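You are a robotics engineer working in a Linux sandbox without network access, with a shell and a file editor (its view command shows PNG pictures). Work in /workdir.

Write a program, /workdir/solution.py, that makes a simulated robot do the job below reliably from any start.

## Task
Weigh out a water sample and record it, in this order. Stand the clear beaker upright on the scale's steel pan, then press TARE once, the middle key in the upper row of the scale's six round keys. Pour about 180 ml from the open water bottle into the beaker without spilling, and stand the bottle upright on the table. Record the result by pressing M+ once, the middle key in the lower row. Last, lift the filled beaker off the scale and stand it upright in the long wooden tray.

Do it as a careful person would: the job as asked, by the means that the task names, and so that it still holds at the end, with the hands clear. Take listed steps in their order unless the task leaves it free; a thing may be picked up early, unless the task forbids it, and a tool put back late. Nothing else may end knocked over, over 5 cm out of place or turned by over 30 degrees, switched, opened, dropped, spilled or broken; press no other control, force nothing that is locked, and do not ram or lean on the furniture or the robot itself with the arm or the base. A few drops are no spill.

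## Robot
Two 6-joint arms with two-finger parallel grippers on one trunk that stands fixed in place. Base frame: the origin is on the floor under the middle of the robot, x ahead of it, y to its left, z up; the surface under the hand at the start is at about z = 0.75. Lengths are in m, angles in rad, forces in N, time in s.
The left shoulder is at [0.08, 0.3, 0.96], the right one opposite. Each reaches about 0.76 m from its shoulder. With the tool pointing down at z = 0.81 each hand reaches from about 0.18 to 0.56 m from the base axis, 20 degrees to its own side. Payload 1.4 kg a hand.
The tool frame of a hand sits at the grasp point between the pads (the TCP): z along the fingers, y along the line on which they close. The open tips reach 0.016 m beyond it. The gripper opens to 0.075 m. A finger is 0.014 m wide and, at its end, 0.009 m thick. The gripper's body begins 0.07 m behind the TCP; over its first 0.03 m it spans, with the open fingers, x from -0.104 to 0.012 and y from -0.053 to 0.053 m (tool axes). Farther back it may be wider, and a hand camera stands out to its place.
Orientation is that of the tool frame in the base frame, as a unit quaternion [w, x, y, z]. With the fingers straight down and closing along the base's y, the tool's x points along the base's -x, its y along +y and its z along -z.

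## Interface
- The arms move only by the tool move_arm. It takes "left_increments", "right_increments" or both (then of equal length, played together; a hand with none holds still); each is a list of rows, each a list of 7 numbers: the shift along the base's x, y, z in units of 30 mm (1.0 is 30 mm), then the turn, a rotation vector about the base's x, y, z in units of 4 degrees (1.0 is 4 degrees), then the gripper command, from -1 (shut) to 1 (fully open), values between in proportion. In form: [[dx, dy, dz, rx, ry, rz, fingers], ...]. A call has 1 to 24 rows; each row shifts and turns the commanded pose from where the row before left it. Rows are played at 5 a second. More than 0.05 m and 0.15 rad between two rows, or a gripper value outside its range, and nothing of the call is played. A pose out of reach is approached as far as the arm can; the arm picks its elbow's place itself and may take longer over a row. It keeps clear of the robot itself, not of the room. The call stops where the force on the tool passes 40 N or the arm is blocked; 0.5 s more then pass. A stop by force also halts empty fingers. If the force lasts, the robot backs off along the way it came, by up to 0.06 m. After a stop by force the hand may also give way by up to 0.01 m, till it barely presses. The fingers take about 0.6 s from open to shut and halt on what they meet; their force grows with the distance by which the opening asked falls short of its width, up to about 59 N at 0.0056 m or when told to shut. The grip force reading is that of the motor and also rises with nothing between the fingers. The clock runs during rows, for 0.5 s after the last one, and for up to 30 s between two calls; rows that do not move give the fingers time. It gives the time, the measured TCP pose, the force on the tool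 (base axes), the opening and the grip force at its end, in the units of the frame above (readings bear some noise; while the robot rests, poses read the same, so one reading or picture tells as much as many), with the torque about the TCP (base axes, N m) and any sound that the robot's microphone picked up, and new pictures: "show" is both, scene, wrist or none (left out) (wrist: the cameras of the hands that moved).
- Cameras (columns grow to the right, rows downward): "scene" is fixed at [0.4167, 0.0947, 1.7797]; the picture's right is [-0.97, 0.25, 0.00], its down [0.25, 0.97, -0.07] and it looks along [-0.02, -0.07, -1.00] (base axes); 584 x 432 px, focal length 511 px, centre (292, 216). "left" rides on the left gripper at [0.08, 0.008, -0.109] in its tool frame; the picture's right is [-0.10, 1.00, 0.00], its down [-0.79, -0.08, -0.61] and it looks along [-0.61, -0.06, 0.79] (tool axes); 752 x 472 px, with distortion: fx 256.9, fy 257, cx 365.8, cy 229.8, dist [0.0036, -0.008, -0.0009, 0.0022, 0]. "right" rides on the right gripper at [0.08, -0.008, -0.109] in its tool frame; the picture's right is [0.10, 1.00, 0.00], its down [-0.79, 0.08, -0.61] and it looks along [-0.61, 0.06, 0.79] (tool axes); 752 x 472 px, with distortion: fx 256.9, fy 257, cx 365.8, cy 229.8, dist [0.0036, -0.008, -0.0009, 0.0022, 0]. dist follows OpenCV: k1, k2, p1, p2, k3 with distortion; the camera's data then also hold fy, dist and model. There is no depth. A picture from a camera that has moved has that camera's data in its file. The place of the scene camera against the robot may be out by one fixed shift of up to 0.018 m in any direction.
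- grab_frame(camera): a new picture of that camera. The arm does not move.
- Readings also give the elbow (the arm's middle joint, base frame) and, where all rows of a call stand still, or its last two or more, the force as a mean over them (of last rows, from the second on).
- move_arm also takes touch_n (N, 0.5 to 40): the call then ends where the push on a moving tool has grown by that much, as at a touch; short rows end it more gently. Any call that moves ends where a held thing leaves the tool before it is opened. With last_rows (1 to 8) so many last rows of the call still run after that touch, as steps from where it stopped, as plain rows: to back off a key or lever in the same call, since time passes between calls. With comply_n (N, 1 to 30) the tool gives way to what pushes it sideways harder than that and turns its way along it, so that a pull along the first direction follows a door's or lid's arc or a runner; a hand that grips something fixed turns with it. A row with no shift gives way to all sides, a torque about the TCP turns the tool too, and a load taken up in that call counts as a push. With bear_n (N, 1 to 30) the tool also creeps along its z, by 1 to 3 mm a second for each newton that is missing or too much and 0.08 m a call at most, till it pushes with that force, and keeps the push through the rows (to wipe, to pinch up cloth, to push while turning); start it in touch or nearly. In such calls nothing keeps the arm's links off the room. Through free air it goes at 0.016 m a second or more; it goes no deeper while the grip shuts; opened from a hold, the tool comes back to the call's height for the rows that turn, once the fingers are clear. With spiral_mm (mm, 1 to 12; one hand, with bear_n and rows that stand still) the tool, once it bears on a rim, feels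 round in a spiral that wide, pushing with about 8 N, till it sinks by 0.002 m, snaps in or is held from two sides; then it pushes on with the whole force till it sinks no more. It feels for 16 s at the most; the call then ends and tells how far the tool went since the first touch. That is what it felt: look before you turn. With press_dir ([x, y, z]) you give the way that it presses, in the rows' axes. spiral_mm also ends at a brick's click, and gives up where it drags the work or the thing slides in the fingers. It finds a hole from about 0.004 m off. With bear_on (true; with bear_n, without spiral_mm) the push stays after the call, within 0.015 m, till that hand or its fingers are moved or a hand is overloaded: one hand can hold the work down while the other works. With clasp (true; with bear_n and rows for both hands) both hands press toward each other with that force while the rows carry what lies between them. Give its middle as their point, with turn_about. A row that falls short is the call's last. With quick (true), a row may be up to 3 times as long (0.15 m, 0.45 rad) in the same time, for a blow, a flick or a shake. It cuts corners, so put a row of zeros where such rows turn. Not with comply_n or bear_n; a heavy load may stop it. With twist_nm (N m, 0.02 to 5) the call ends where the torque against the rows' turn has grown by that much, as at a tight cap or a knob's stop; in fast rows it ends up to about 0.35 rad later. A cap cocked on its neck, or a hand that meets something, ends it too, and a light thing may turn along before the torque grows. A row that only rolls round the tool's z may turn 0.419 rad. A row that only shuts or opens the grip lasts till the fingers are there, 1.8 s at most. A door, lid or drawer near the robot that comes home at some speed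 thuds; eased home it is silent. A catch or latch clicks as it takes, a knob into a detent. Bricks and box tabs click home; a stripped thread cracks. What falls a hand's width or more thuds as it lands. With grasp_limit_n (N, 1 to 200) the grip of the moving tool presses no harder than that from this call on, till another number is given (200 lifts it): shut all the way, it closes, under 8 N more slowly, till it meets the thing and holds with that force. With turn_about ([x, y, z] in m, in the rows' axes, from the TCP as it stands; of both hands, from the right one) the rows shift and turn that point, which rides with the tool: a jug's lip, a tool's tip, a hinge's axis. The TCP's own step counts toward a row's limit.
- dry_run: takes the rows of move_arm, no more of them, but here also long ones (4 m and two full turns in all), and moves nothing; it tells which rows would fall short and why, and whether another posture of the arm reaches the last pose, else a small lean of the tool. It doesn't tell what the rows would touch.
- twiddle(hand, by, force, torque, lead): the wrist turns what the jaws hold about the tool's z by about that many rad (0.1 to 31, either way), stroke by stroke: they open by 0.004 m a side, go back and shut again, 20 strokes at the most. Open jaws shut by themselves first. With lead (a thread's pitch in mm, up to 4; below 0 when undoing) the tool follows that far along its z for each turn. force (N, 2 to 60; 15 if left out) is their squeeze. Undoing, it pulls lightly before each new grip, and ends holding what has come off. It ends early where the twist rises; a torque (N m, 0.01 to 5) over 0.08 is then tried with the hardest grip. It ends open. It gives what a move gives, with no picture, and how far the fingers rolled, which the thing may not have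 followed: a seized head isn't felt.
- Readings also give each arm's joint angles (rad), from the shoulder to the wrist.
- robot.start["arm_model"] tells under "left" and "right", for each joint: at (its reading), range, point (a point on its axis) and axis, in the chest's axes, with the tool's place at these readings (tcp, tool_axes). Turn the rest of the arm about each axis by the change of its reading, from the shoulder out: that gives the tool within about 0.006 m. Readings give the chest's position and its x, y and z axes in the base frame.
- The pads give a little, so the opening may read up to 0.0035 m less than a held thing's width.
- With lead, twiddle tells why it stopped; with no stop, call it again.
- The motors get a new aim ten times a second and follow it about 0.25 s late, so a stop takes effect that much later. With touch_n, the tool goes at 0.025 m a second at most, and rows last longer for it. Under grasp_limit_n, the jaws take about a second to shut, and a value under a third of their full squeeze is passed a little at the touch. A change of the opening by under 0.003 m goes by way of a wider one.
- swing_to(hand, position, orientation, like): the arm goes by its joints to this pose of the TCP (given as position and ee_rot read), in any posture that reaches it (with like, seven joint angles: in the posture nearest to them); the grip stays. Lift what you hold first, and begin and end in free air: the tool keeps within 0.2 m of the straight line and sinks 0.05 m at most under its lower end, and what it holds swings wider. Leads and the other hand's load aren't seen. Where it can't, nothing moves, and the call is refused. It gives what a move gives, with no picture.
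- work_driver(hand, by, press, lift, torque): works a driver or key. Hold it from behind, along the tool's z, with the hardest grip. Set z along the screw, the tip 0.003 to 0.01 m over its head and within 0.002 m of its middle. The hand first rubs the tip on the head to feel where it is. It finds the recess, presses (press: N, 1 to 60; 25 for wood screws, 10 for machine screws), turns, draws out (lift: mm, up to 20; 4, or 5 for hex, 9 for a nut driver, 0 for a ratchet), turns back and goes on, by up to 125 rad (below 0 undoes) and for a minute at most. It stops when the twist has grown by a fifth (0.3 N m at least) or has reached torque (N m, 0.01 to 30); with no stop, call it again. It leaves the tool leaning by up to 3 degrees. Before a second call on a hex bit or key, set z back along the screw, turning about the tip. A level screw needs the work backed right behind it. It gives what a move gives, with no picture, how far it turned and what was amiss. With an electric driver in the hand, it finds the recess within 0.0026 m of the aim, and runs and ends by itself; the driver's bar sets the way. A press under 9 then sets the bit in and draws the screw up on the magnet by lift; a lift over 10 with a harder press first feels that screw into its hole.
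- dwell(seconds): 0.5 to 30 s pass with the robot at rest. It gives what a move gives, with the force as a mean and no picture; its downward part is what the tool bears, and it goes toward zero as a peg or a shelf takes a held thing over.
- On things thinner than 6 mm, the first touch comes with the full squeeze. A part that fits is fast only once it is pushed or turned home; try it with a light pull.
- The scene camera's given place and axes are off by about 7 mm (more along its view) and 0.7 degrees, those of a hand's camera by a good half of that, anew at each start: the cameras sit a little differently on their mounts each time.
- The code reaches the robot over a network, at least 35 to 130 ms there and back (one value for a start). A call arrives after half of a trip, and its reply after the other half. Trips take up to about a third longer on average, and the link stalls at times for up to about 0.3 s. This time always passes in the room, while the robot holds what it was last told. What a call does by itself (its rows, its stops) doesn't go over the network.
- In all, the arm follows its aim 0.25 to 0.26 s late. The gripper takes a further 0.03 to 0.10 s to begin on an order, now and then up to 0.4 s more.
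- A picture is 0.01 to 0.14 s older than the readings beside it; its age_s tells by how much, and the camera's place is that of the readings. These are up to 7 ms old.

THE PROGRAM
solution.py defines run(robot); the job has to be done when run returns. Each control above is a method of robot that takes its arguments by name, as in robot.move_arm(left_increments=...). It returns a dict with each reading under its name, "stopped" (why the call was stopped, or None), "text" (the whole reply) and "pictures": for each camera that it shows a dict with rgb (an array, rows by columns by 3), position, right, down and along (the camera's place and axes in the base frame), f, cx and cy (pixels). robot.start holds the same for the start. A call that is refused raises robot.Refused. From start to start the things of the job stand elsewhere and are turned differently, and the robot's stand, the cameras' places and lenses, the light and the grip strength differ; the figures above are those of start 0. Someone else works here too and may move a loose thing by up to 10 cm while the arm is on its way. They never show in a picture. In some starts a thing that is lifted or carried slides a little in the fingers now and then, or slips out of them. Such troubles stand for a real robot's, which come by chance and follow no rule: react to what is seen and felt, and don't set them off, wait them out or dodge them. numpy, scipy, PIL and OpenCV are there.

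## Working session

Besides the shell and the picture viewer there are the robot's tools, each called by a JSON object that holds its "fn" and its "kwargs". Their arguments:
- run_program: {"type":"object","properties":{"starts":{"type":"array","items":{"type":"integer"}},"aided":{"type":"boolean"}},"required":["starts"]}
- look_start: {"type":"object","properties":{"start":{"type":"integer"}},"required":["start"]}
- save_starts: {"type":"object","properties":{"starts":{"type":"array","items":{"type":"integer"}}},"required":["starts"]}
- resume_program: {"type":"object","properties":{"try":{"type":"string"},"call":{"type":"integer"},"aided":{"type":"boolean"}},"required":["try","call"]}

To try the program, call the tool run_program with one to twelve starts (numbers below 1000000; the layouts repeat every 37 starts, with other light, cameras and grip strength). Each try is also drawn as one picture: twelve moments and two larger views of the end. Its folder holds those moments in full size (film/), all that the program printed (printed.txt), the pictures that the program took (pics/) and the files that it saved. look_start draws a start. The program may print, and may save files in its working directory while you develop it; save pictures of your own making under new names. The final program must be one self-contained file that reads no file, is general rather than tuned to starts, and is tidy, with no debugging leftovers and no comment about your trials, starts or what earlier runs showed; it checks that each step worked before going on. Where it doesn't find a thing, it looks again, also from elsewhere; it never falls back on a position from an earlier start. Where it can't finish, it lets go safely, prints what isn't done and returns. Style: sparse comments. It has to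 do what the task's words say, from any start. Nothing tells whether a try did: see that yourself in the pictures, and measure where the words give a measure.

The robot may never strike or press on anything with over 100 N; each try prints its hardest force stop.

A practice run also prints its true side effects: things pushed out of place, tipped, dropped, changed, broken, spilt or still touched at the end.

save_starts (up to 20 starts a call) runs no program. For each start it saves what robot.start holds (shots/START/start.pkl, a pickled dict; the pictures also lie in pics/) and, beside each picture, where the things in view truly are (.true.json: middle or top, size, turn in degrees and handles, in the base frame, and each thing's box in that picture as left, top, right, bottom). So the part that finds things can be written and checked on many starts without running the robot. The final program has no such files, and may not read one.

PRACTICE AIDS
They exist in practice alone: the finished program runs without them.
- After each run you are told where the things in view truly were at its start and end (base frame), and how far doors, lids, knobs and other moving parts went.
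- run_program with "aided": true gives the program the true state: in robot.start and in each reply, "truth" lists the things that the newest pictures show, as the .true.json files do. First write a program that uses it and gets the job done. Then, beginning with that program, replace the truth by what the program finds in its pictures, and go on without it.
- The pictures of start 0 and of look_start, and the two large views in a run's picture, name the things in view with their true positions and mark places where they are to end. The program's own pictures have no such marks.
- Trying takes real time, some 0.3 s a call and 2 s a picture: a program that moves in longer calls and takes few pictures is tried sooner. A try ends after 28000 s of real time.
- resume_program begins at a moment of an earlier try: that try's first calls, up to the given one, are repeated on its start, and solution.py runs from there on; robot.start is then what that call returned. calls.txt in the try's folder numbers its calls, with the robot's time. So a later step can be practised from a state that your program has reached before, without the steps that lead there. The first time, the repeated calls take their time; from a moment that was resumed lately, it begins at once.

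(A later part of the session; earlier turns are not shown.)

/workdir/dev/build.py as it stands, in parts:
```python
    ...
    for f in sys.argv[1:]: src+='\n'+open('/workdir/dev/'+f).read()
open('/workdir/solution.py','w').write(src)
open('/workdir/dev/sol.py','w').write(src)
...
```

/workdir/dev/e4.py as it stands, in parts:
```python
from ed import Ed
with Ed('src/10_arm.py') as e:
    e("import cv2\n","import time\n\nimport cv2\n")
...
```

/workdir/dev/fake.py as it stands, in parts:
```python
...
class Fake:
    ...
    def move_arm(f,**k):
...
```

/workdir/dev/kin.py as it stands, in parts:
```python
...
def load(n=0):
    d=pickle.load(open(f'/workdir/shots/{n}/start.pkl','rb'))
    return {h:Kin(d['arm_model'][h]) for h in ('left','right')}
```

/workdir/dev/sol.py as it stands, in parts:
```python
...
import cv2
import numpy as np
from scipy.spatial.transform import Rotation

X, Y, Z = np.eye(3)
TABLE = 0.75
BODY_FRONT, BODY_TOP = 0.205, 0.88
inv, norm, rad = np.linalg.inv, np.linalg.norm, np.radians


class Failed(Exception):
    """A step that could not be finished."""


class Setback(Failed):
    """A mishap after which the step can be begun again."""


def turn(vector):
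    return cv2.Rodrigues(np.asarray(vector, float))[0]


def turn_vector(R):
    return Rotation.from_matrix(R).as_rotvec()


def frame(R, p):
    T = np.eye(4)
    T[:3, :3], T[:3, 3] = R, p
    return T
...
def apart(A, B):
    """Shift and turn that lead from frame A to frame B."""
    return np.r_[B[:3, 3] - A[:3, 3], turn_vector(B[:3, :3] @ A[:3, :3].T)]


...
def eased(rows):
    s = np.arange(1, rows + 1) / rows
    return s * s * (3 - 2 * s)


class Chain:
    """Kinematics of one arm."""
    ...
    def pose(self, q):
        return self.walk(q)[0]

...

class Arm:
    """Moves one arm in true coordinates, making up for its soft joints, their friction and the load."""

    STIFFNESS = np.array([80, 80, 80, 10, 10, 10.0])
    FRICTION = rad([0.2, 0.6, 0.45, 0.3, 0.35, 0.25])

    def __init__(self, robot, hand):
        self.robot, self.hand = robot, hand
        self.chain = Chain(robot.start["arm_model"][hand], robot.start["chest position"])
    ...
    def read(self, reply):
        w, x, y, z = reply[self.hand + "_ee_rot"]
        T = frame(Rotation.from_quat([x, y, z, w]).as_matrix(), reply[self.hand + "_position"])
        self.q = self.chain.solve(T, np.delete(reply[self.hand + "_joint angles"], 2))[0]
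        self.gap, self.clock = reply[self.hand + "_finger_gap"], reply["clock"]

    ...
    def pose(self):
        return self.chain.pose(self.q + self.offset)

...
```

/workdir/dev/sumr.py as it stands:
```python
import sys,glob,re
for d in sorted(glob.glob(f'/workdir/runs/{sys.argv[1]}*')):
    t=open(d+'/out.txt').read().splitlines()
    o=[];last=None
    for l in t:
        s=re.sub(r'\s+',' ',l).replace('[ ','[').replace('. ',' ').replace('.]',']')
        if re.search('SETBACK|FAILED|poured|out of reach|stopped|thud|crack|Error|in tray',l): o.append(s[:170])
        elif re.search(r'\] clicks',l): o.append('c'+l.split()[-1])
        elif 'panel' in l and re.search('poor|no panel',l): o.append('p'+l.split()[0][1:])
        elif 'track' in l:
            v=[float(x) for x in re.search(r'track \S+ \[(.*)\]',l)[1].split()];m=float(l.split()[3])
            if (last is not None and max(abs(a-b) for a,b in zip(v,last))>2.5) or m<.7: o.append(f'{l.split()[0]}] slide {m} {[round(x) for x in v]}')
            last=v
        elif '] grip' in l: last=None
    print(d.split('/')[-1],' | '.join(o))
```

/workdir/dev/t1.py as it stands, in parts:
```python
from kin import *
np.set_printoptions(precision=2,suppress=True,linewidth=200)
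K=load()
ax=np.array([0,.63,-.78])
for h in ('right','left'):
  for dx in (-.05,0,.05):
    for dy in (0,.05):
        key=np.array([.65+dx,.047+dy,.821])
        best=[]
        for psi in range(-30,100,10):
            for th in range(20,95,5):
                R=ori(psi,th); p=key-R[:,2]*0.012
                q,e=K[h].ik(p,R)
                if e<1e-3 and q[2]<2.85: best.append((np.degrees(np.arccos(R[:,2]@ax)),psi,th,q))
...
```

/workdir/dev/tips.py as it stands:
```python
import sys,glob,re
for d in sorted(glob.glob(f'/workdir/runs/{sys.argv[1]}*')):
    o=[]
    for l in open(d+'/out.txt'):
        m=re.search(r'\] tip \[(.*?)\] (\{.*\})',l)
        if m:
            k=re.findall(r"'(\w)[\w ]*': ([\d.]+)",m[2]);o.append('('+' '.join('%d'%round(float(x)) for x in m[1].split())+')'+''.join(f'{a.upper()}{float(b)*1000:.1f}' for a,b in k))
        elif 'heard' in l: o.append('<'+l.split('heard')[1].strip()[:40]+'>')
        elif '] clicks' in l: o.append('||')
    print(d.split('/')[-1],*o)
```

```bash
cd /workdir/dev; python sumr.py 019; python tips.py 019; awk '/== bottle in/{f=1} f' ../runs/019_start55/out.txt | sed 's/  */ /g' | cut -c1-260 | head -24
```

```text
019_start45 p22 | c1 | [179 241s] poured 182 | c1 | [256 362s] in tray [-5.45 2.29 -0.5 ]
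019_start47 p22 | [42] slide 0.88 [1, 0, 5, 0, -3, 0] | c1 | [179 252s] poured 176 | c1 | [254 377s] in tray [11.35 -1.77 -1.5 ]
019_start48 p20 | p22 | c1 | [179 242s] poured 174 | c1 | [260 369s] in tray [-15.9 -2.43 0.5 ]
019_start49 p22 | c1 | [120] slide 0.88 [4, 0, 1, 0, 0, 0] | [122] slide 0.79 [10, 0, 3, 0, -1, 0] | [146] slide 0.76 [8, 0, 7, 0, -3, 0] | [180 246s] poured 179 | [183] slide 0.77 [10, 0, 3, 0, -1, 0] | c1 | [258 372s] in tray [-3.59 1.82 0 ]
019_start51 p22 | c1 | [176 237s] poured 178 | c1 | [252 358s] in tray [-20.43 2.71 -1.5 ]
019_start53 p14 | p22 | c1 | [178 239s] poured 179 | c1 | [254 358s] in tray [-5.15 2.89 -0.5 ]
019_start54 p22 | c1 | [129] slide 0.33 [13, 0, 25, 0, -12, 0] | [129 214s] SETBACK the bottle has slipped | [221 315s] poured 177 | [224] slide 0.79 [1, 0, 3, 0, -2, 0] | c1 | [299 440s] in tray [-12.69 3.59 1 ]
019_start55 p22 | [44 101s] l 13 at [591 382 841] err [-10.3 -2.4 -16.7] [-0.5 3.9 -0.2] gap 0.0608 F [0.9, 0.1, 1.7] stops so far: 1 stopped in row 13 (left hand): the arm was blocked; th | [44 101s] SETBACK the left arm was stopped (stopped in row 13 (left hand): the arm was blocked; the commanded pose is now the measured one) | [46 107s] l 14 at [587 380 967] err [2.2 -0.3 -12.5] [-0.3 1.7 -0.3] gap 0.0609 F [0.5, -0.2, -1.8] stops so far: 2 stopped in row 14 (left hand): the arm was blocked; th | [46 107s] SETBACK the left arm was stopped (stopped in row 14 (left hand): the arm was blocked; the commanded pose is now the measured one) | [48 111s] l 6 at [583 379 972] err [1.7 -0.2 -7.4] [-0.3 1.1 -0.3] gap 0.0609 F [0.0, 0.5, -1.8] stops so far: 3 stopped in row 6 (left hand): the arm was blocked; the co | [48 111s] SETBACK the left arm was stopped (stopped in row 6 (left hand): the arm was blocked; the commanded pose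 is now the measured one) | [50 115s] l 6 at [580 378 971] err [2.2 0.3 -8.7] [-0 0.7 -0 ] gap 0.0609 F [1.0, -0.7, -1.8] stops so far: 4 stopped in row 6 (left hand): the arm was blocked; the comma | [50 115s] SETBACK the left arm was stopped (stopped in row 6 (left hand): the arm was blocked; the commanded pose is now the measured one) | [52 119s] l 6 at [581 377 977] err [4.2 -0.1 -2.6] [-0.1 0.4 -0.2] gap 0.0609 F [0.1, 0.4, -1.5] stops so far: 5 stopped in row 6 (left hand): the arm was blocked; the co | [52 119s] SETBACK the left arm was stopped (stopped in row 6 (left hand): the arm was blocked; the commanded pose is now the measured one) | [54 123s] l 6 at [582 377 973] err [3 0.4 -6.5] [0.1 0.5 -0.2] gap 0.0609 F [0.1, 0.4, -1.6] stops so far: 6 stopped in row 6 (left hand): the arm was blocked; the comman | [54 123s] SETBACK the left arm was stopped (stopped in row 6 (left hand): the arm was blocked; the commanded pose is now the measured one) | [54 123s] FAILED it went wrong too often Traceback (most recent call last): | [56 127s] l 6 at [585 377 977] err [6.5 1.4 -2.8] [-0.1 0.2 -0.1] gap 0.0609 F [-0.2, -0.2, -1.1] stops so far: 7 stopped in row 6 (left hand): the arm was blocked; the c
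019_start45 (1 3 32) (2 1 15) (2 -1 4) <: click> (0 -1 0)T0.5 || (1 2 32) (2 1 17) (2 0 11) (0 -1 3) <: click> (-2 0 0)M0.8 ||
019_start47 (1 0 29) (3 3 18) (1 1 10) (1 -2 5) <: click> (3 -3 3)T0.8 || (1 2 32) (2 1 17) (1 0 11) (1 0 5) <: click> (4 -2 3)M0.8 ||
019_start48 (2 5 29) (2 1 16) (2 0 10) (2 -1 5) <: click> (0 -4 1)T1.1 || (0 1 31) (2 1 17) (1 1 11) (2 -2 6) <: click> (-3 -3 0)M0.7 ||
019_start49 (2 2 26) (3 1 17) (1 0 9) (3 -1 7) <: click> (-2 2 2)T0.9 || (1 3 30) (2 1 16) (2 -1 11) (2 -1 6) <: click> (-2 1 2)M0.6 ||
019_start51 (1 3 28) (2 0 17) (2 1 11) (1 -1 4) <: click> (3 0 3)T1.2 || (0 2 30) (2 1 17) (2 2 13) (1 -2 4) <: click> (4 -1 2)M1.1 ||
019_start53 (3 2 27) (2 0 15) (3 1 12) (1 -1 4) <: click> (0 2 2)T1.1 || (3 2 31) (1 0 16) (1 0 11) (-1 -2 4) <: click> (-3 0 1)M1.1 ||
019_start54 (1 2 29) (1 1 16) (2 1 11) (4 4 7) (-2 -3 20) (-2 -2 20) (1 -3 21) (-2 -3 9) (0 -2 6) <: click> (-1 -3 3)T0.8 || (1 1 33) (2 0 15) (3 1 11) (2 1 6) <: click> (3 0 1)M1.2 ||
019_start55
[30 77s] == bottle in
[30 77s] grip 0 75 0.088
[31 79s] l 5 at [445 -85 845] err [-0.7 -1.6 1.8] [-0.2 -0.3 -0.2] gap 0.0749 F [-2.5, 2.9, 1.4]
[32 80s] l 2 at [445 -83 843] err [-0. -1.1 0.6] [ 0.2 0.2 -0.1] gap 0.0749 F [-2.2, 1.9, 0.8]
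[33 82s] l 7 at [483 -83 844] err [-0.4 -0.5 1.9] [-0.3 -0. 0. ] gap 0.0749 F [-2.8, 3.9, 1.8]
[35 84s] l 5 at [484 -84 843] err [ 0.5 -2.2 0.9] [-0. -0.2 -0.4] gap 0.061 F [-1.5, 2.6, 1.5]
[36 84s] HELD bottle [484. -87. 750.] tilt 0 slide in tool [ 4.3 -4. 4.6] fresh
[36 84s] == bottle lift
[37 87s] l 7 at [485 -85 866] err [ 0.7 -0.6 -2. ] [ 0.1 0.1 -0.2] gap 0.061 F [0.0, 0.7, -6.8]
[38 87s] track 0.99 [0. 0. 0. 0. 0. 0.]
[38 87s] HELD bottle [484. -87. 769.] tilt 0 slide in tool [ 8.3 -3.4 5. ] fresh
[39 89s] l 9 at [485 -85 977] err [ 1.3 -0.9 -2.3] [-0.2 -0.1 -0.1] gap 0.061 F [1.7, -2.1, -6.4]
[40 89s] track 0.96 [0. 0. 0. 0. 0. 0.]
[40 89s] HELD bottle [484. -87. 881.] tilt 0 slide in tool [ 7.7 -3.2 4.3] fresh
[41 95s] l 24 at [595 358 984] err [ -6.1 -25.6 4.5] [ 0.1 -1. -0. ] gap 0.061 F [-6.3, -2.7, -4.0]
[42 97s] l 5 at [602 384 985] err [ 0.4 -0.1 5.6] [ 0.3 -1.2 -0. ] gap 0.061 F [-4.7, -1.6, -4.4]
[43 97s] track 0.94 [0. 0. 0. 0. 0. 0.]
[43 97s] HELD bottle [599. 380. 893.] tilt 1 slide in tool [ 3.9 -4.8 2.1] fresh
[43 97s] == bottle down
[44 101s] l 13 at [591 382 841] err [-10.3 -2.4 -16.7] [-0.5 3.9 -0.2] gap 0.0608 F [0.9, 0.1, 1.7] stops so far: 1 stopped in row 13 (left hand): the arm was blocked; the commanded pose is now the measured one
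[44 101s] SETBACK the left arm was stopped (stopped in row 13 (left hand): the arm was blocked; the commanded pose is now the measured one)
[44 101s] == let go
[45 103s] l 6 at [591 381 841] err [23.6 4.4 41.2] [ 1.8 -8.2 -0.1] gap 0.0609 F [1.0, 0.3, -1.5] stops so far: 1
[46 107s] l 14 at [587 380 967] err [ 2.2 -0.3 -12.5] [-0.3 1.7 -0.3] gap 0.0609 F [0.5, -0.2, -1.8] stops so far: 2 stopped in row 14 (left hand): the arm was blocked; the commanded pose is now the measured one
```

View /workdir/runs/019_start55/film.png

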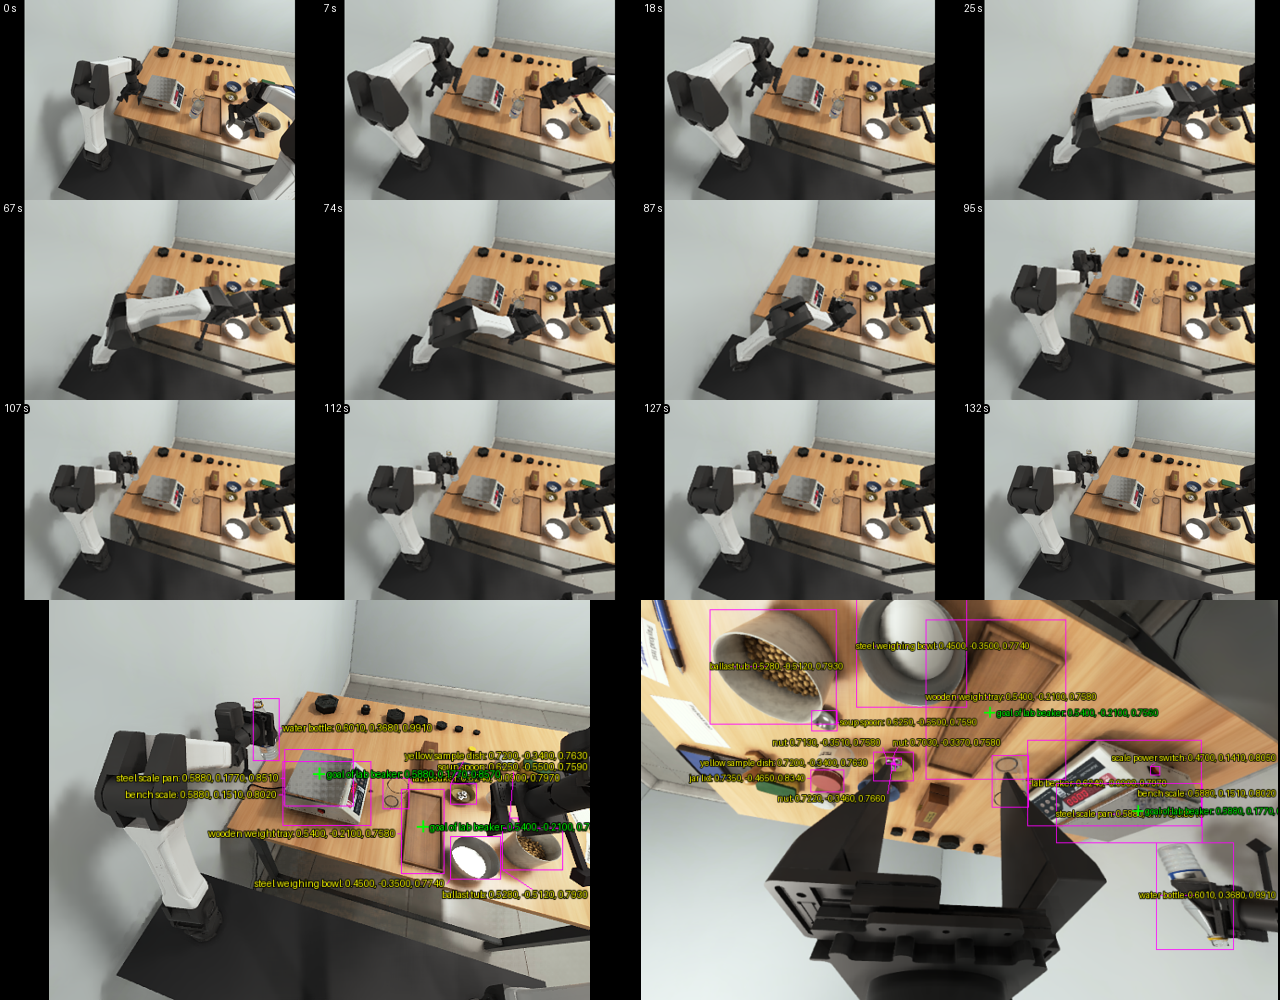

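```bash
cd /workdir/dev; cat > t83.py <<'E'
import pickle,glob,numpy as np,sys
from sol import *
S=pickle.load(open('/workdir/shots/0/start.pkl','rb'))
C={h:Chain(S['arm_model'][h],S['chest position']) for h in('left','right')}
for d in sorted(glob.glob('/workdir/runs/01[59]_*')):
    J=pickle.load(open(d+'/joints.pkl','rb'));o=[]
    for j in J:
        c=C[j['hand']];e=apart(c.pose(j['q']),c.pose(j['command']));g=apart(c.pose(j['goal']),c.pose(j['command']))
        o.append((round(norm(e[:3])*1000,1),round(np.degrees(norm(e[3:])),1),round(norm(g[:3])*1000),j['n'],j['tag'],j['rows']))
    print(d[-11:],[tuple(x.item() if hasattr(x,'item') else x for x in r) for r in sorted(o)[::-1][:3]],'rot',max(x[1] for x in o))
    if '55' in d[-2:]: print([tuple(x.item() if hasattr(x,'item') else x for x in r[:4]) for r in o if r[3]>=37])
E
python t83.py; sed -n 40,50p ../runs/019_start55/calls.txt; grep -il "blocked" ../runs/*/out.txt ../runs/*/printed.txt
```

```text
015_start15 [(58.8, 8.8, 55, 120, 'bottle lift', 9), (57.7, 8.3, 54, 118, 'bottle lift', 7), (51.8, 6.8, 49, 238, 'beaker lift', 7)] rot 8.8
/015_start2 [(58.1, 8.7, 53, 114, 'bottle lift', 9), (57.1, 8.3, 57, 112, 'bottle lift', 7), (47.6, 6.4, 45, 232, 'beaker lift', 7)] rot 8.7
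015_start26 [(48.2, 8.0, 48, 119, 'bottle lift', 9), (46.0, 7.5, 48, 117, 'bottle lift', 7), (43.8, 5.8, 39, 238, 'beaker lift', 3)] rot 8.0
015_start35 [(54.2, 8.4, 52, 116, 'bottle lift', 9), (52.0, 7.9, 53, 114, 'bottle lift', 7), (49.5, 7.9, 48, 39, 'bottle lift', 9)] rot 8.4
/015_start5 [(60.3, 9.5, 49, 119, 'bottle lift', 9), (50.9, 7.9, 50, 117, 'bottle lift', 6), (48.2, 6.6, 43, 235, 'beaker lift', 7)] rot 9.5
/015_start7 [(52.9, 8.6, 52, 113, 'bottle lift', 9), (50.5, 8.3, 55, 111, 'bottle lift', 7), (47.7, 7.5, 44, 38, 'bottle lift', 9)] rot 8.6
019_start45 [(51.6, 8.4, 50, 116, 'bottle lift', 7), (50.4, 8.6, 51, 118, 'bottle lift', 9), (45.5, 6.7, 39, 236, 'beaker lift', 3)] rot 8.6
019_start47 [(58.5, 8.8, 56, 120, 'bottle lift', 9), (57.4, 8.2, 57, 118, 'bottle lift', 7), (48.5, 6.4, 44, 232, 'beaker lift', 7)] rot 8.8
019_start48 [(50.4, 8.1, 48, 120, 'bottle lift', 9), (48.3, 6.6, 43, 234, 'beaker lift', 7), (46.8, 7.6, 48, 118, 'bottle lift', 7)] rot 8.1
019_start49 [(53.4, 8.7, 51, 116, 'bottle lift', 9), (50.7, 8.2, 49, 114, 'bottle lift', 7), (42.9, 5.6, 37, 238, 'beaker lift', 3)] rot 8.7
019_start51 [(53.6, 8.4, 51, 115, 'bottle lift', 7), (52.8, 8.4, 50, 117, 'bottle lift', 9), (49.0, 6.5, 44, 230, 'beaker lift', 7)] rot 8.4
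019_start53 [(53.5, 8.5, 51, 117, 'bottle lift', 9), (51.3, 8.0, 51, 115, 'bottle lift', 7), (44.2, 7.6, 45, 38, 'bottle lift', 9)] rot 8.5
019_start54 [(49.3, 7.9, 49, 38, 'bottle lift', 9), (47.8, 9.1, 1, 143, 'bottle stage 1', 5), (46.9, 8.1, 46, 162, 'bottle lift', 9)] rot 9.1
019_start55 [(69.3, 11.0, 57, 46, 'let go', 14), (65.1, 10.5, 59, 54, 'let go', 6), (63.1, 10.1, 55, 50, 'let go', 6)] rot 11.7
[(47.6, 7.6, 46, 37), (48.5, 7.4, 46, 39), (42.7, 7.3, 52, 41), (41.8, 7.0, 47, 42), (59.8, 11.7, 40, 44), (4.6, 0.9, 43, 45), (69.3, 11.0, 57, 46), (2.0, 0.2, 45, 47), (60.0, 10.3, 53, 48), (2.1, 0.1, 45, 49), (63.1, 10.1, 55, 50), (1.8, 0.2, 45, 51), (60.8, 10.3, 59, 52), (0.4, 0.3, 45, 53), (65.1, 10.5, 59, 54), (1.0, 0.2, 45, 55), (61.0, 10.1, 59, 56), (2.0, 0.2, 3, 57), (0.5, 0.1, 0, 58), (0.5, 0.1, 0, 59)]
40 89.5 s grab_frame
41 95.2 s move_arm
42 96.8 s move_arm
43 96.8 s grab_frame
44 100.9 s move_arm
45 102.7 s move_arm
46 106.6 s move_arm
47 108.4 s move_arm
48 110.6 s move_arm
49 112.4 s move_arm
50 114.7 s move_arm
../runs/007_start0/out.txt
../runs/019_start55/out.txt
../runs/007_start0/printed.txt
../runs/019_start55/printed.txt
```

```bash
cd /workdir/dev; awk '/== let go/{f=1} f' ../runs/019_start55/out.txt | grep -E "\] +l " | sed 's/  */ /g' | cut -c1-120 | head -14; grep -E -B3 -A4 "blocked" ../runs/007_start0/out.txt | sed 's/  */ /g' | cut -c1-200 | head -20; python - <<'E'
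import pickle,numpy as np
np.set_printoptions(precision=1,suppress=True,linewidth=200)
for j in pickle.load(open('/workdir/runs/019_start55/joints.pkl','rb')):
    if 37<=j['n']<=50: print(j['n'],'q',np.degrees(j['q']),'cmd-q',np.degrees(j['command']-j['q']),'goal-q',np.degrees(j['goal']-j['q']),j['way'])
E
```

```text
[45 103s] l 6 at [591 381 841] err [23.6 4.4 41.2] [ 1.8 -8.2 -0.1] gap 0.0609 F [1.0, 0.3, -1.5] stops so far: 1
[46 107s] l 14 at [587 380 967] err [ 2.2 -0.3 -12.5] [-0.3 1.7 -0.3] gap 0.0609 F [0.5, -0.2, -1.8] stops so far: 2 sto
[47 108s] l 6 at [585 380 962] err [16.7 3. 39.1] [ 1.7 -7.7 -0.2] gap 0.0609 F [0.9, -0.4, -1.7] stops so far: 2
[48 111s] l 6 at [583 379 972] err [ 1.7 -0.2 -7.4] [-0.3 1.1 -0.3] gap 0.0609 F [0.0, 0.5, -1.8] stops so far: 3 stoppe
[49 112s] l 6 at [581 378 967] err [16.3 3. 39.2] [ 1.7 -7.7 -0.2] gap 0.0609 F [-0.4, 0.4, -1.9] stops so far: 3
[50 115s] l 6 at [580 378 971] err [ 2.2 0.3 -8.7] [-0. 0.7 -0. ] gap 0.0609 F [1.0, -0.7, -1.8] stops so far: 4 stopped
[51 116s] l 6 at [578 377 966] err [16.2 2.8 39.5] [ 1.8 -7.8 -0. ] gap 0.0609 F [-0.2, -0.1, -1.9] stops so far: 4
[52 119s] l 6 at [581 377 977] err [ 4.2 -0.1 -2.6] [-0.1 0.4 -0.2] gap 0.0609 F [0.1, 0.4, -1.5] stops so far: 5 stoppe
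[53 120s] l 6 at [580 376 975] err [16.9 3.1 41.7] [ 1.8 -8. -0. ] gap 0.0609 F [0.0, 0.9, -2.5] stops so far: 5
[54 123s] l 6 at [582 377 973] err [ 3. 0.4 -6.5] [ 0.1 0.5 -0.2] gap 0.0609 F [0.1, 0.4, -1.6] stops so far: 6 stopped 
[55 125s] l 6 at [580 376 969] err [16.5 2.6 40.4] [ 1.7 -7.9 -0.2] gap 0.0609 F [-0.1, -0.3, -2.1] stops so far: 6
[56 127s] l 6 at [585 377 977] err [ 6.5 1.4 -2.8] [-0.1 0.2 -0.1] gap 0.0609 F [-0.2, -0.2, -1.1] stops so far: 7 stopp
[129 170s] l 8 at [454 366 921] err [ 9.3 -0.1 23. ] [-0.3 -5.4 0.6] gap 0.0346 F [-1.7, 0.0, -0.4]
[130 172s] l 10 at [ 446 365 1013] err [ 0.8 -0.6 -0.1] [ 0.1 -0.4 -0.2] gap 0.0251 F [0.8, 0.0, -6.3]
[130 172s] == tilt
[131 176s] l 24 at [ 239 434 1013] err [ 118. -104.8 9.3] [ -1.4 -11. -1.9] gap 0.0251 F [2.5, -8.4, -6.0] the left forearm leant on something, up to 24 N stops so far: 1 stopped in row 17 (left hand)
[131 176s] Traceback (most recent call last):
 File "solution.py", line 881, in run
 _run(_Proxy(robot))
 ~~~~^^^^^^^^^^^^^^^
--
 ~~~~~~~~~^^^^^^^^^^^^^^^^^^^^^^^^^^^^^^^^^^^^^
 File "solution.py", line 188, in play
 raise Stopped(f"the {self.hand} arm was stopped: {reply['stopped']}")
<run_path>.Stopped: the left arm was stopped: stopped in row 17 (left hand): the arm was blocked (forearm on something outside); the commanded pose is now the measured one

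[131 176s] cpu 20
37 q [ 55.3  45.8  96.  -33.3 141.1  17.5] cmd-q [-0.  -2.7 -1.4 -3.6  0.8 -0.1] goal-q [ 0.1 -0.4  0.2  0.2  0.2  0.1] [-0.5 -1.  -1.   1.  -1.  -1. ]
39 q [ 55.2  33.7  88.7 -14.4 140.8  17.3] cmd-q [-0.1 -2.6 -1.9 -2.9  0.8 -0.1] goal-q [ 0.1 -0.4 -0.2  0.9  0.2  0.1] [-0.8 -1.  -1.   1.  -1.  -1. ]
41 q [ -7.3  16.9 116.  -35.   82.6  -4.3] cmd-q [-0.2 -0.7 -2.1 -4.4 -0.5 -0.4] goal-q [-3.5  2.4 -3.2  1.9 -3.4 -0.9] [-1.  1. -1.  1. -1. -1.]
42 q [-10.7  18.8 113.2 -34.2  79.3  -5.3] cmd-q [-0.2 -0.6 -2.2 -4.2 -0.5 -0.3] goal-q [-0.   0.5 -0.4  1.1 -0.   0.1] [-1.  1. -1.  1. -1. -1.]
44 q [-10.8  37.5 120.4 -54.9  78.8  -5.7] cmd-q [-0.2 -1.  -1.5 -9.2 -0.4  0. ] goal-q [-0.   0.  -0.7 -3.3  0.1  0.4] [-1.  1.  1. -1. -1. -1.]
45 q [-10.8  37.4 120.5 -54.9  78.9  -5.7] cmd-q [-0.   0.2  0.1  0.7 -0.2  0.1] goal-q [-0.   1.7  1.1  5.6  0.1  0.1] [0. 0. 0. 0. 0. 0.]
46 q [-10.9  17.8 116.3 -33.4  78.4  -5.6] cmd-q [-0.2 -3.9 -1.  -6.2 -0.3  0.3] goal-q [-0.  -1.7  0.8 -0.9  0.2  0.1] [-1. -1. -1.  1. -1.  1.]
47 q [-10.9  17.9 116.8 -33.1  78.3  -5.7] cmd-q [-0.  -0.1 -0.3  0.3 -0.1  0.1] goal-q [-0.   1.5  1.   5.4  0.1  0.2] [0. 0. 0. 0. 0. 0.]
48 q [-11.   16.5 117.5 -33.8  77.9  -5.5] cmd-q [-0.  -3.3 -0.4 -6.6 -0.1 -0.2] goal-q [ 0.  -1.1  0.7 -0.7  0.3 -0. ] [-0.3 -1.   0.7 -1.  -1.  -0.3]
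49 q [-11.   16.6 118.  -33.7  77.9  -5.6] cmd-q [-0.  -0.  -0.4  0.4 -0.1  0.1] goal-q [-0.   1.5  0.9  5.5  0.1  0.2] [0. 0. 0. 0. 0. 0.]
50 q [-10.9  16.1 118.7 -35.1  78.   -5.8] cmd-q [ 0.  -3.6 -1.1 -5.4 -0.3 -0.2] goal-q [-0.  -1.4  0.2  0.4 -0.   0.1] [ 0.4 -1.   0.2 -1.  -0.3 -1. ]
```

```bash
cd /workdir/dev; python - <<'E'
import pickle,numpy as np
from sol import *
S=pickle.load(open('/workdir/shots/0/start.pkl','rb'));c=Chain(S['arm_model']['left'],S['chest position'])
J={j['n']:j for j in pickle.load(open('/workdir/runs/019_start55/joints.pkl','rb'))}
A,B=c.pose(J[42]['command']),c.pose(J[44]['command'])
d=apart(A,B);print(d)
open('/workdir/solution.py','w').write(f'''
import numpy as np
from scipy.spatial.transform import Rotation as R
np.set_printoptions(precision=1,suppress=True,linewidth=200)
P=np.array({A[:3,3].tolist()});O=R.from_matrix({A[:3,:3].tolist()});D=np.array({d.tolist()})
def run(robot):
    def go(step,rows,rest=1,tag=''):
        global P,O
        s=np.arange(rows+1)/rows;s=np.diff(s*s*(3-2*s))
        r=robot.move_arm(left_increments=[(k*np.array(step)/np.repeat([.03,np.radians(4)],3)).tolist()+[-1] for k in list(s)+[0]*rest])
        P=P+step[:3];O=R.from_rotvec(step[3:])*O
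        w,x,y,z=r['left_ee_rot'];Q=R.from_quat([x,y,z,w]);p=np.array(r['left_position'])
        b=[t for t in r.get('truth',[]) if t['name']=='water bottle']
        print(tag,'z',round(p[2]*1000),'err',(p-P)*1000,round(np.linalg.norm(p-P)*1000),round(np.degrees((Q*O.inv()).magnitude()),1),'F',r['left_ft_force'],r['left_wrist_torque'],r['stopped'] and r['stopped'][:60])
        if r['stopped']: P,O=p,Q
        return r
    go(0*D,1,3,'still')
    for k in range(4): go(D/4,4,1,'down')
    go(-D,12,1,'up')
    go(0*D,1,3,'still')
    r=go(D,12,1,'down')
    go(0*D,1,3,'still')
    go(np.array([0,0,.04,0,0,0]),6,1,'up40')
    go(np.array([0,0,.04,0,0,0]),6,1,'up40')
    r=go(np.array([0,0,.04,0,0,0]),6,1,'up40')
    go(0*D,1,3,'still')
    print(r['text'])
''')
E
```

```text
[ 0.    0.   -0.13 -0.    0.01 -0.  ]
```

{"fn": "resume_program", "kwargs": {"try": "019_start55", "call": 43}}

```text
start 55: the program ran to its end; ended at 121 s after 13 calls; force stops 0; side effects: water is still touched; picture: runs/020_start55/film.png
truly, at the start (base frame, m): lab beaker middle [0.624, -0.09, 0.797], turned -86.0 degrees; weighing surface top [0.588, 0.177, 0.857], turned 0.0 degrees; tare key middle [0.65, 0.047, 0.821], slid to -0.0 (shut 0.0, open 0.001); water bottle middle [0.495, -0.092, 0.856], turned -150.0 degrees; work table top [0.807, -0.2, 0.75], turned 0.0 degrees; weight tray top [0.54, -0.21, 0.756], turned 0.0 degrees; steel weighing bowl middle [0.45, -0.35, 0.774], turned 0.0 degrees; scale power switch middle [0.47, 0.141, 0.805], turned to 12.0 degrees (shut -12.0, open 12.0); wooden weight tray middle [0.54, -0.21, 0.758], turned 0.0 degrees; steel scale pan middle [0.588, 0.177, 0.851], turned 0.0 degrees; bench scale middle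 [0.588, 0.151, 0.802], turned 0.0 degrees; ballast tub middle [0.528, -0.512, 0.793], turned 28.0 degrees; nut middle [0.713, -0.351, 0.758], turned 31.0 degrees; yellow sample dish middle [0.72, -0.34, 0.763], turned 0.0 degrees; nut middle [0.722, -0.346, 0.766], turned 17.0 degrees; unit key middle [0.668, 0.047, 0.821], slid to -0.0 (shut 0.0, open 0.001)
truly, at the end (base frame, m): lab beaker middle [0.624, -0.09, 0.797], turned -86.0 degrees; weighing surface top [0.588, 0.177, 0.857], turned 0.0 degrees; water bottle middle [0.609, 0.37, 0.939], turned -147.0 degrees; weight tray top [0.54, -0.21, 0.756], turned 0.0 degrees; steel scale pan middle [0.588, 0.177, 0.851], turned 0.0 degrees; bench scale middle [0.588, 0.151, 0.802], turned 0.0 degrees; steel weighing bowl middle [0.45, -0.35, 0.774], turned 0.0 degrees; scale power switch middle [0.47, 0.141, 0.805], turned to 12.0 degrees (shut -12.0, open 12.0); wooden weight tray middle [0.54, -0.21, 0.758], turned 0.0 degrees; ballast tub middle [0.528, -0.512, 0.793], turned 28.0 degrees; nut middle [0.703, -0.337, 0.758], turned 13.0 degrees; soup spoon middle [0.625, -0.55, 0.759], turned 79.0 degrees; nut middle [0.713, -0.351, 0.758], turned 31.0 degrees; nut middle [0.722, -0.346, 0.766], turned 17.0 degrees; jar lid middle [0.735, -0.465, 0.834], turned -35.0 degrees; yellow sample dish middle [0.72, -0.34, 0.763], turned 0.0 degrees
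truly, parts that move: tare key slides from 0 (shut) to 1 (open) mm: -0 at the start, -0 to -0 on the way, -0 at the end; scale power switch turns from -12 (shut) to 12 (open) degrees: 12 at the start, 12 to 12 on the way, 12 at the end; unit key slides from 0 (shut) to 1 (open) mm: -0 at the start, -0 to -0 on the way, -0 at the end; cal key slides from 0 (shut) to 1 (open) mm: -0 at the start, -0 to -0 on the way, -0 at the end
still z 1014 err [ -9.9  -3.1 -40.9] 42 7.2 F [-4.7, -1.3, -4.9] [-0.01, -0.11, 0.04] None
down z 951 err [-19.   -5.5 -71.3] 74 14.0 F [-0.2, -0.6, -1.2] [0.03, -0.09, -0.03] stopped in row 5 (left hand): the arm was blocked; the comma
down z 919 err [-1.3 -1.  -0.2] 2 0.2 F [1.4, 0.1, -1.3] [-0.02, 0.07, -0.04] None
down z 884 err [-2.3 -0.6 -2.3] 3 0.3 F [-1.1, -0.7, -2.0] [-0.02, 0.04, -0.02] None
down z 870 err [ 2.3 -0.4 15.7] 16 2.5 F [-2.1, -0.3, 0.5] [-0.05, 0.17, 0.01] None
up z 963 err [ -0.2  -1.3 -20.8] 21 1.9 F [4.4, -0.2, -8.9] [0.03, -0.22, -0.02] None
still z 964 err [ -0.3  -1.1 -20.3] 20 1.9 F [0.4, 0.1, -7.9] [0.02, -0.18, 0.01] None
down z 870 err [ 2.2 -1.3 16.1] 16 2.6 F [-3.1, -0.6, 1.9] [-0.03, 0.24, -0.01] None
still z 870 err [ 2.2 -1.3 16.1] 16 2.6 F [-3.1, 0.7, 2.2] [-0.03, 0.18, -0.02] None
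up40 z 875 err [ -5.9  -2.2 -18.4] 19 1.8 F [0.3, -0.3, -7.4] [0.03, -0.14, 0.02] None
up40 z 914 err [ -5.3  -1.3 -20. ] 21 1.7 F [0.5, -0.3, -8.2] [0.03, -0.16, -0.01] None
up40 z 953 err [ -1.8  -2.1 -21. ] 21 1.7 F [0.7, 0.7, -8.9] [0.04, -0.21, 0.01] None
still z 953 err [ -1.9  -1.3 -21. ] 21 1.8 F [0.8, -0.6, -7.5] [0.01, -0.19, -0.02] None
clock: 119.7
left_position: [0.6044, 0.3733, 0.9528]
left_ee_rot: [0.597, 0.021, 0.802, 0.006]
left_ft_force: [0.7, 0.7, -8.9]
left_wrist_torque: [0.04, -0.21, 0.01]
left_finger_gap: 0.0611
left_grip_force: 25.2
left_joint angles: [-0.183, 0.401, 0.0, 1.991, -0.524, 1.381, -0.094]
left_elbow: [0.18, 0.3233, 1.2029]
right_position: [0.4005, -0.3097, 1.0226]
right_ee_rot: [0.202, -0.109, 0.973, 0.008]
right_ft_force: [-1.2, 0.8, 0.4]
right_wrist_torque: [-0.02, 0.02, 0.02]
right_finger_gap: 0.0752
right_grip_force: 0.0
right_joint angles: [-0.033, 0.061, 0.0, 1.6, 1.077, 1.499, -0.241]
right_elbow: [0.0966, -0.3025, 1.227]
left joints allow a turn about the tool's z of: [1.92, -2.094]
chest position: [0.0002, 0.0001, 0.96]
chest axes: [[1.0, 0.0, -0.0001], [0.0, 1.0, -0.0001], [0.0001, 0.0001, 1.0]]
head pan, tilt: [0.279, 0.953]
stops so far: 1
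```

```bash
cd /workdir/dev; cat ../runs/020_start55/calls.txt | tail -14 | tr '\n' ';'; python - <<'E'
import pickle,glob,numpy as np
np.set_printoptions(precision=1,suppress=True,linewidth=200)
for d in sorted(glob.glob('/workdir/runs/019_*')):
    J=pickle.load(open(d+'/joints.pkl','rb'))
    j=[j for j in J if j['tag']=='bottle down'][0];k=J[J.index(j)-1] if 0 else [x for x in J if x['n']<j['n']][-1]
    print(d[-7:],'max',np.degrees(np.abs([j['command']-j['q'] for j in J]).max(0)),'before',np.degrees(k['command']-k['q']),'down',np.degrees(j['q']),np.degrees(j['command']-j['q']))
open('/workdir/solution.py','w').write('''
import numpy as np
from scipy.spatial.transform import Rotation as R
np.set_printoptions(precision=1,suppress=True,linewidth=200)
def run(robot):
    def pose(r):
        w,x,y,z=r['left_ee_rot'];return np.array(r['left_position']),R.from_quat([x,y,z,w])
    last=[None]
    def go(step,rows,rest=1,tag='',**k):
        step=np.array(step,float)
        s=np.arange(rows+1)/rows;s=np.diff(s*s*(3-2*s))
        r=robot.move_arm(left_increments=[(k*step/np.repeat([.03,np.radians(4)],3)).tolist()+[-1] for k in list(s)+[0]*rest],**k)
        p,Q=pose(r)
        if last[0]:
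            p0,Q0=pose(last[0])
            print(tag,rows,rest,(step[:3]*1000).round(),'at',(p*1000).round(),'moved',((p-p0)*1000).round(),np.degrees((Q*Q0.inv()).as_rotvec()[1]).round(1),'t',round(r['clock']-last[0]['clock'],1),r['stopped'] and r['stopped'][:18])
        last[0]=r
        return r
    P,O=pose(go(np.zeros(6),1,3))
    def home():
        for _ in range(3):
            p,Q=pose(last[0]);d=np.r_[P-p,(O*Q.inv()).as_rotvec()]
            if np.linalg.norm(d[:3])<.012: break
            go(d,6,1,'   home')
    for step,rows,rest in [((0,0,-.01),4,1),((0,0,.03),4,1),((0,.03,0),4,1),((-.03,0,0),4,1),((0,0,-.032),4,0),((0,0,-.032),4,1),((0,0,-.032),4,4),((0,0,-.032),16,1),((0,0,-.032),4,1),((0,0,-.06),8,1)]:
        go(np.r_[step,0,0,0],rows,rest,'test');home()
''')
E
```

```text
43 96.6 s grab_frame;44 98.0 s move_arm;45 100.1 s move_arm;46 101.6 s move_arm;47 103.2 s move_arm;48 104.8 s move_arm;49 107.9 s move_arm;50 109.3 s move_arm;51 112.4 s move_arm;52 113.8 s move_arm;53 115.8 s move_arm;54 117.7 s move_arm;55 119.7 s move_arm;56 121.0 s move_arm;start45 max [0.7 2.7 1.8 5.2 3.1 1.9] before [-0.2 -0.9 -1.6 -4.3  0.3  0.2] down [-10.7  38.1 106.3 -28.5  79.6  -6.1] [-0.1 -0.6 -0.8 -5.2 -0.   0.1]
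start47 max [0.9 3.  2.  4.8 2.8 1.6] before [-0.3 -1.  -1.7 -4.7 -0.6 -0.3] down [ -9.4  49.1  92.8 -31.4  80.7  -1.8] [-0.1 -1.  -1.1 -4.7 -0.2 -0.5]
start48 max [0.8 2.5 2.5 4.9 2.3 1.8] before [-0.2 -0.8 -1.8 -4.  -0.1  0.1] down [-17.5  38.7 105.9 -30.5  73.2  -5.6] [-0.1 -0.7 -0.9 -4.9 -0.3 -0. ]
start49 max [0.6 2.6 2.4 5.3 2.8 2.1] before [-0.2 -0.9 -2.  -4.  -0.3  0.4] down [-10.5  35.9 109.2 -32.1  80.6  -6.8] [-0.  -0.8 -0.7 -5.3 -0.1  0.4]
start51 max [0.7 2.6 2.  4.9 2.5 1.7] before [-0.1 -0.8 -2.  -4.2  0.1  0.6] down [-16.1  40.9 102.  -25.8  76.4  -6.4] [ 0.1 -0.8 -1.  -4.7  0.3  0.3]
start53 max [0.8 2.8 2.2 4.9 2.8 1.7] before [-0.3 -0.8 -2.2 -3.7  0.2  0.1] down [-10.2  37.8 107.5 -31.5  80.8  -3.9] [-0.2 -0.9 -0.9 -4.9  0.1  0.1]
start54 max [4.3 2.8 2.6 5.1 2.8 1.9] before [-0.  -0.5 -2.1 -3.9  0.1  0.4] down [-12.1  29.9 122.6 -37.9  79.2  -1. ] [ 0.  -0.5 -1.1 -4.9  0.1  0.4]
start55 max [0.4 3.9 2.2 9.2 0.8 0.7] before [-0.2 -0.6 -2.2 -4.2 -0.5 -0.3] down [-10.8  37.5 120.4 -54.9  78.8  -5.7] [-0.2 -1.  -1.5 -9.2 -0.4  0. ]
```

{"fn": "resume_program", "kwargs": {"try": "019_start55", "call": 43}}

```text
start 55: the program ran to its end; ended at 183 s after 38 calls; force stops 0; side effects: water is still touched; picture: runs/021_start55/film.png
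truly, at the start (base frame, m): lab beaker middle [0.624, -0.09, 0.797], turned -86.0 degrees; weighing surface top [0.588, 0.177, 0.857], turned 0.0 degrees; tare key middle [0.65, 0.047, 0.821], slid to -0.0 (shut 0.0, open 0.001); water bottle middle [0.495, -0.092, 0.856], turned -150.0 degrees; work table top [0.807, -0.2, 0.75], turned 0.0 degrees; weight tray top [0.54, -0.21, 0.756], turned 0.0 degrees; steel weighing bowl middle [0.45, -0.35, 0.774], turned 0.0 degrees; scale power switch middle [0.47, 0.141, 0.805], turned to 12.0 degrees (shut -12.0, open 12.0); wooden weight tray middle [0.54, -0.21, 0.758], turned 0.0 degrees; steel scale pan middle [0.588, 0.177, 0.851], turned 0.0 degrees; bench scale middle [0.588, 0.151, 0.802], turned 0.0 degrees; ballast tub middle [0.528, -0.512, 0.793], turned 28.0 degrees; nut middle [0.713, -0.351, 0.758], turned 31.0 degrees; yellow sample dish middle [0.72, -0.34, 0.763], turned 0.0 degrees; nut middle [0.722, -0.346, 0.766], turned 17.0 degrees; unit key middle [0.668, 0.047, 0.821], slid to -0.0 (shut 0.0, open 0.001)
truly, at the end (base frame, m): lab beaker middle [0.624, -0.09, 0.797], turned -86.0 degrees; weighing surface top [0.588, 0.177, 0.857], turned 0.0 degrees; water bottle middle [0.622, 0.375, 1.002], turned -149.0 degrees; weight tray top [0.54, -0.21, 0.756], turned 0.0 degrees; steel scale pan middle [0.588, 0.177, 0.851], turned 0.0 degrees; steel weighing bowl middle [0.45, -0.35, 0.774], turned 0.0 degrees; bench scale middle [0.588, 0.151, 0.802], turned 0.0 degrees; wooden weight tray middle [0.54, -0.21, 0.758], turned 0.0 degrees; ballast tub middle [0.528, -0.512, 0.793], turned 28.0 degrees; scale power switch middle [0.47, 0.141, 0.805], turned to 12.0 degrees (shut -12.0, open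 12.0); nut middle [0.703, -0.337, 0.758], turned 13.0 degrees; soup spoon middle [0.625, -0.55, 0.759], turned 79.0 degrees; nut middle [0.713, -0.351, 0.758], turned 31.0 degrees; nut middle [0.722, -0.346, 0.766], turned 17.0 degrees; jar lid middle [0.735, -0.465, 0.834], turned -35.0 degrees; yellow sample dish middle [0.72, -0.34, 0.763], turned 0.0 degrees
truly, parts that move: tare key slides from 0 (shut) to 1 (open) mm: -0 at the start, -0 to -0 on the way, -0 at the end; scale power switch turns from -12 (shut) to 12 (open) degrees: 12 at the start, 12 to 12 on the way, 12 at the end; unit key slides from 0 (shut) to 1 (open) mm: -0 at the start, -0 to -0 on the way, -0 at the end
.4 stopped in row 7 (
   home 6 1 [ 7. -4. 49.] at [603. 377. 955.] moved [ -2.  -4. -10.] 1.3 t 2.5 stopped in row 7 (
   home 6 1 [10.  1. 60.] at [603. 377. 954.] moved [-0. -0. -1.] 0.0 t 2.4 stopped in row 7 (
test 4 1 [-30.   0.   0.] at [572. 375. 938.] moved [-31.  -2. -16.] 2.1 t 1.6 None
   home 6 1 [41.  2. 76.] at [ 613.  380. 1013.] moved [41.  5. 75.] -11.6 t 2.0 None
test 4 0 [  0.   0. -32.] at [608. 379. 955.] moved [ -5.  -1. -58.] 5.9 t 1.8 stopped in row 4 (
   home 6 1 [ 5. -2. 59.] at [605. 378. 962.] moved [-3. -1.  7.] 2.3 t 2.5 stopped in row 7 (
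   home 6 1 [ 8. -1. 53.] at [601. 377. 954.] moved [-4. -1. -7.] 1.5 t 2.4 stopped in row 7 (
   home 6 1 [12.  1. 60.] at [603. 377. 954.] moved [2. 0. 0.] -0.0 t 2.5 stopped in row 7 (
test 4 1 [  0.   0. -32.] at [601. 377. 921.] moved [ -2.   0. -33.] 0.6 t 1.6 None
   home 6 1 [12.  0. 93.] at [605. 377. 955.] moved [ 4.  0. 34.] -1.9 t 2.4 stopped in row 7 (
   home 6 1 [ 8.  0. 59.] at [602. 376. 953.] moved [-2. -1. -2.] 1.6 t 2.5 stopped in row 7 (
   home 6 1 [11.  1. 61.] at [603. 376. 954.] moved [1. 0. 0.] -0.3 t 2.4 stopped in row 7 (
test 4 4 [  0.   0. -32.] at [602. 376. 920.] moved [ -1.  -0. -33.] 0.6 t 2.2 None
   home 6 1 [11.  1. 94.] at [605. 377. 957.] moved [ 3.  1. 37.] -1.7 t 2.5 stopped in row 7 (
   home 6 1 [ 8. -0. 58.] at [602. 377. 955.] moved [-2. -1. -2.] 1.2 t 2.4 stopped in row 7 (
   home 6 1 [11.  0. 60.] at [602. 376. 952.] moved [-1. -1. -2.] 0.1 t 2.5 stopped in row 7 (
test 16 1 [  0.   0. -32.] at [600. 376. 918.] moved [ -2.  -0. -34.] 0.6 t 4.0 None
   home 6 1 [13.  2. 96.] at [608. 377. 958.] moved [ 8.  1. 40.] -2.2 t 2.5 stopped in row 7 (
   home 6 1 [ 5.  1. 56.] at [603. 377. 955.] moved [-5.  0. -3.] 1.3 t 2.4 stopped in row 7 (
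   home 6 1 [10.  0. 60.] at [602. 376. 955.] moved [-1. -1. -0.] 0.3 t 2.5 stopped in row 7 (
test 4 1 [  0.   0. -32.] at [598. 376. 921.] moved [ -4.  -0. -34.] 0.9 t 1.5 None
   home 6 1 [15.  2. 94.] at [606. 377. 954.] moved [ 8.  1. 34.] -2.0 t 2.5 stopped in row 7 (
   home 6 1 [ 7.  1. 60.] at [603. 377. 955.] moved [-3.  0.  0.] 1.1 t 2.5 stopped in row 7 (
   home 6 1 [10.  1. 60.] at [603. 376. 953.] moved [-0. -0. -2.] -0.3 t 2.4 stopped in row 7 (
test 8 1 [  0.   0. -60.] at [599. 374. 891.] moved [ -4.  -2. -62.] 0.7 t 2.4 None
   home 6 1 [ 14.   3. 124.] at [620. 379. 990.] moved [21.  4. 99.] -8.2 t 2.0 None
   home 6 1 [-7. -1. 24.] at [ 617.  378. 1018.] moved [-3. -1. 28.] -2.6 t 1.9 None
```

```bash
cd /workdir; head -14 runs/021_start55/printed.txt | cut -c1-130
```

```text
test 4 1 [  0.   0. -10.] at [605. 375. 974.] moved [ -8.  -2. -40.] 6.7 t 2.0 stopped in row 5 (
   home 6 1 [ 8.  2. 40.] at [602. 375. 962.] moved [ -3.  -0. -12.] 2.0 t 2.5 stopped in row 7 (
   home 6 1 [11.  2. 52.] at [603. 375. 958.] moved [ 1.  0. -5.] 0.3 t 2.5 stopped in row 7 (
   home 6 1 [10.  2. 57.] at [602. 375. 955.] moved [-1. -1. -2.] 0.9 t 2.4 stopped in row 7 (
test 4 1 [ 0.  0. 30.] at [600. 375. 964.] moved [-2.  0.  9.] 2.0 t 1.6 None
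   home 6 1 [13.  2. 50.] at [609. 377. 978.] moved [ 9.  2. 14.] -4.8 t 2.5 stopped in row 7 (
   home 6 1 [ 4.  1. 37.] at [615. 377. 993.] moved [ 6.  1. 15.] -4.2 t 1.9 None
   home 6 1 [-2.  0. 21.] at [606. 376. 982.] moved [ -8.  -1. -11.] 3.3 t 2.5 stopped in row 7 (
test 4 1 [ 0. 30.  0.] at [603. 405. 973.] moved [-4. 29. -9.] 0.6 t 1.6 None
   home 6 1 [ 10. -27.  41.] at [606. 381. 965.] moved [  3. -24.  -8.] 1.4 t 2.4 stopped in row 7 (
   home 6 1 [ 7. -4. 49.] at [603. 377. 955.] moved [ -2.  -4. -10.] 1.3 t 2.5 stopped in row 7 (
   home 6 1 [10.  1. 60.] at [603. 377. 954.] moved [-0. -0. -1.] 0.0 t 2.4 stopped in row 7 (
test 4 1 [-30.   0.   0.] at [572. 375. 938.] moved [-31.  -2. -16.] 2.1 t 1.6 None
   home 6 1 [41.  2. 76.] at [ 613.  380. 1013.] moved [41.  5. 75.] -11.6 t 2.0 None
```

```bash
cd /workdir/dev; cat > mkx.py <<'E'
import pickle,numpy as np,sys
from sol import *
S=pickle.load(open('/workdir/shots/0/start.pkl','rb'))
J={j['n']:j for j in pickle.load(open('/workdir/runs/019_start55/joints.pkl','rb'))}
src=open('src/10_arm.py').read().split('class Arm:')[0]
open('/workdir/solution.py','w').write(src+f'''
np.set_printoptions(precision=2,suppress=True,linewidth=200)
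C=Chain({S['arm_model']['left']!r},{list(S['chest position'])!r})
CMD=np.array({J[42]['command'].tolist()})
def go(robot,dq,rows=2,rest=1,tag='',**k):
    global CMD
    qs=[CMD+s*rad(dq) for s in [0]+list(eased(rows))+[1]*rest];P=[C.pose(q) for q in qs]
    r=robot.move_arm(left_increments=[(apart(A,B)/np.repeat([.03,rad(4)],3)).tolist()+[-1] for A,B in zip(P,P[1:])],**k)
    CMD=qs[-1];q=np.delete(r['left_joint angles'],2);e=apart(C.pose(q),P[-1])
    print(tag,dq,'cmd-q',np.degrees(CMD-q),round(norm(e[:3])*1000,1),round(np.degrees(norm(e[3:])),1),r['left_wrist_torque'],r['stopped'] and 'STOP',flush=True)
    return r
'''+open(sys.argv[1]).read())
E
cat > x1.py <<'E'
def run(robot):
    go(robot,[0]*6,1,2)
    for i in range(14):
        if go(robot,[0,0,0,-.15,0,0])['stopped']: break
    else:
        for i in range(8):
            if go(robot,[0,.3,0,-.3,0,0])['stopped']: return
        for i in range(8):
            if go(robot,[0,0,.3,-.3,0,0])['stopped']: return
E
python mkx.py x1.py
```

```text
(no output)
```

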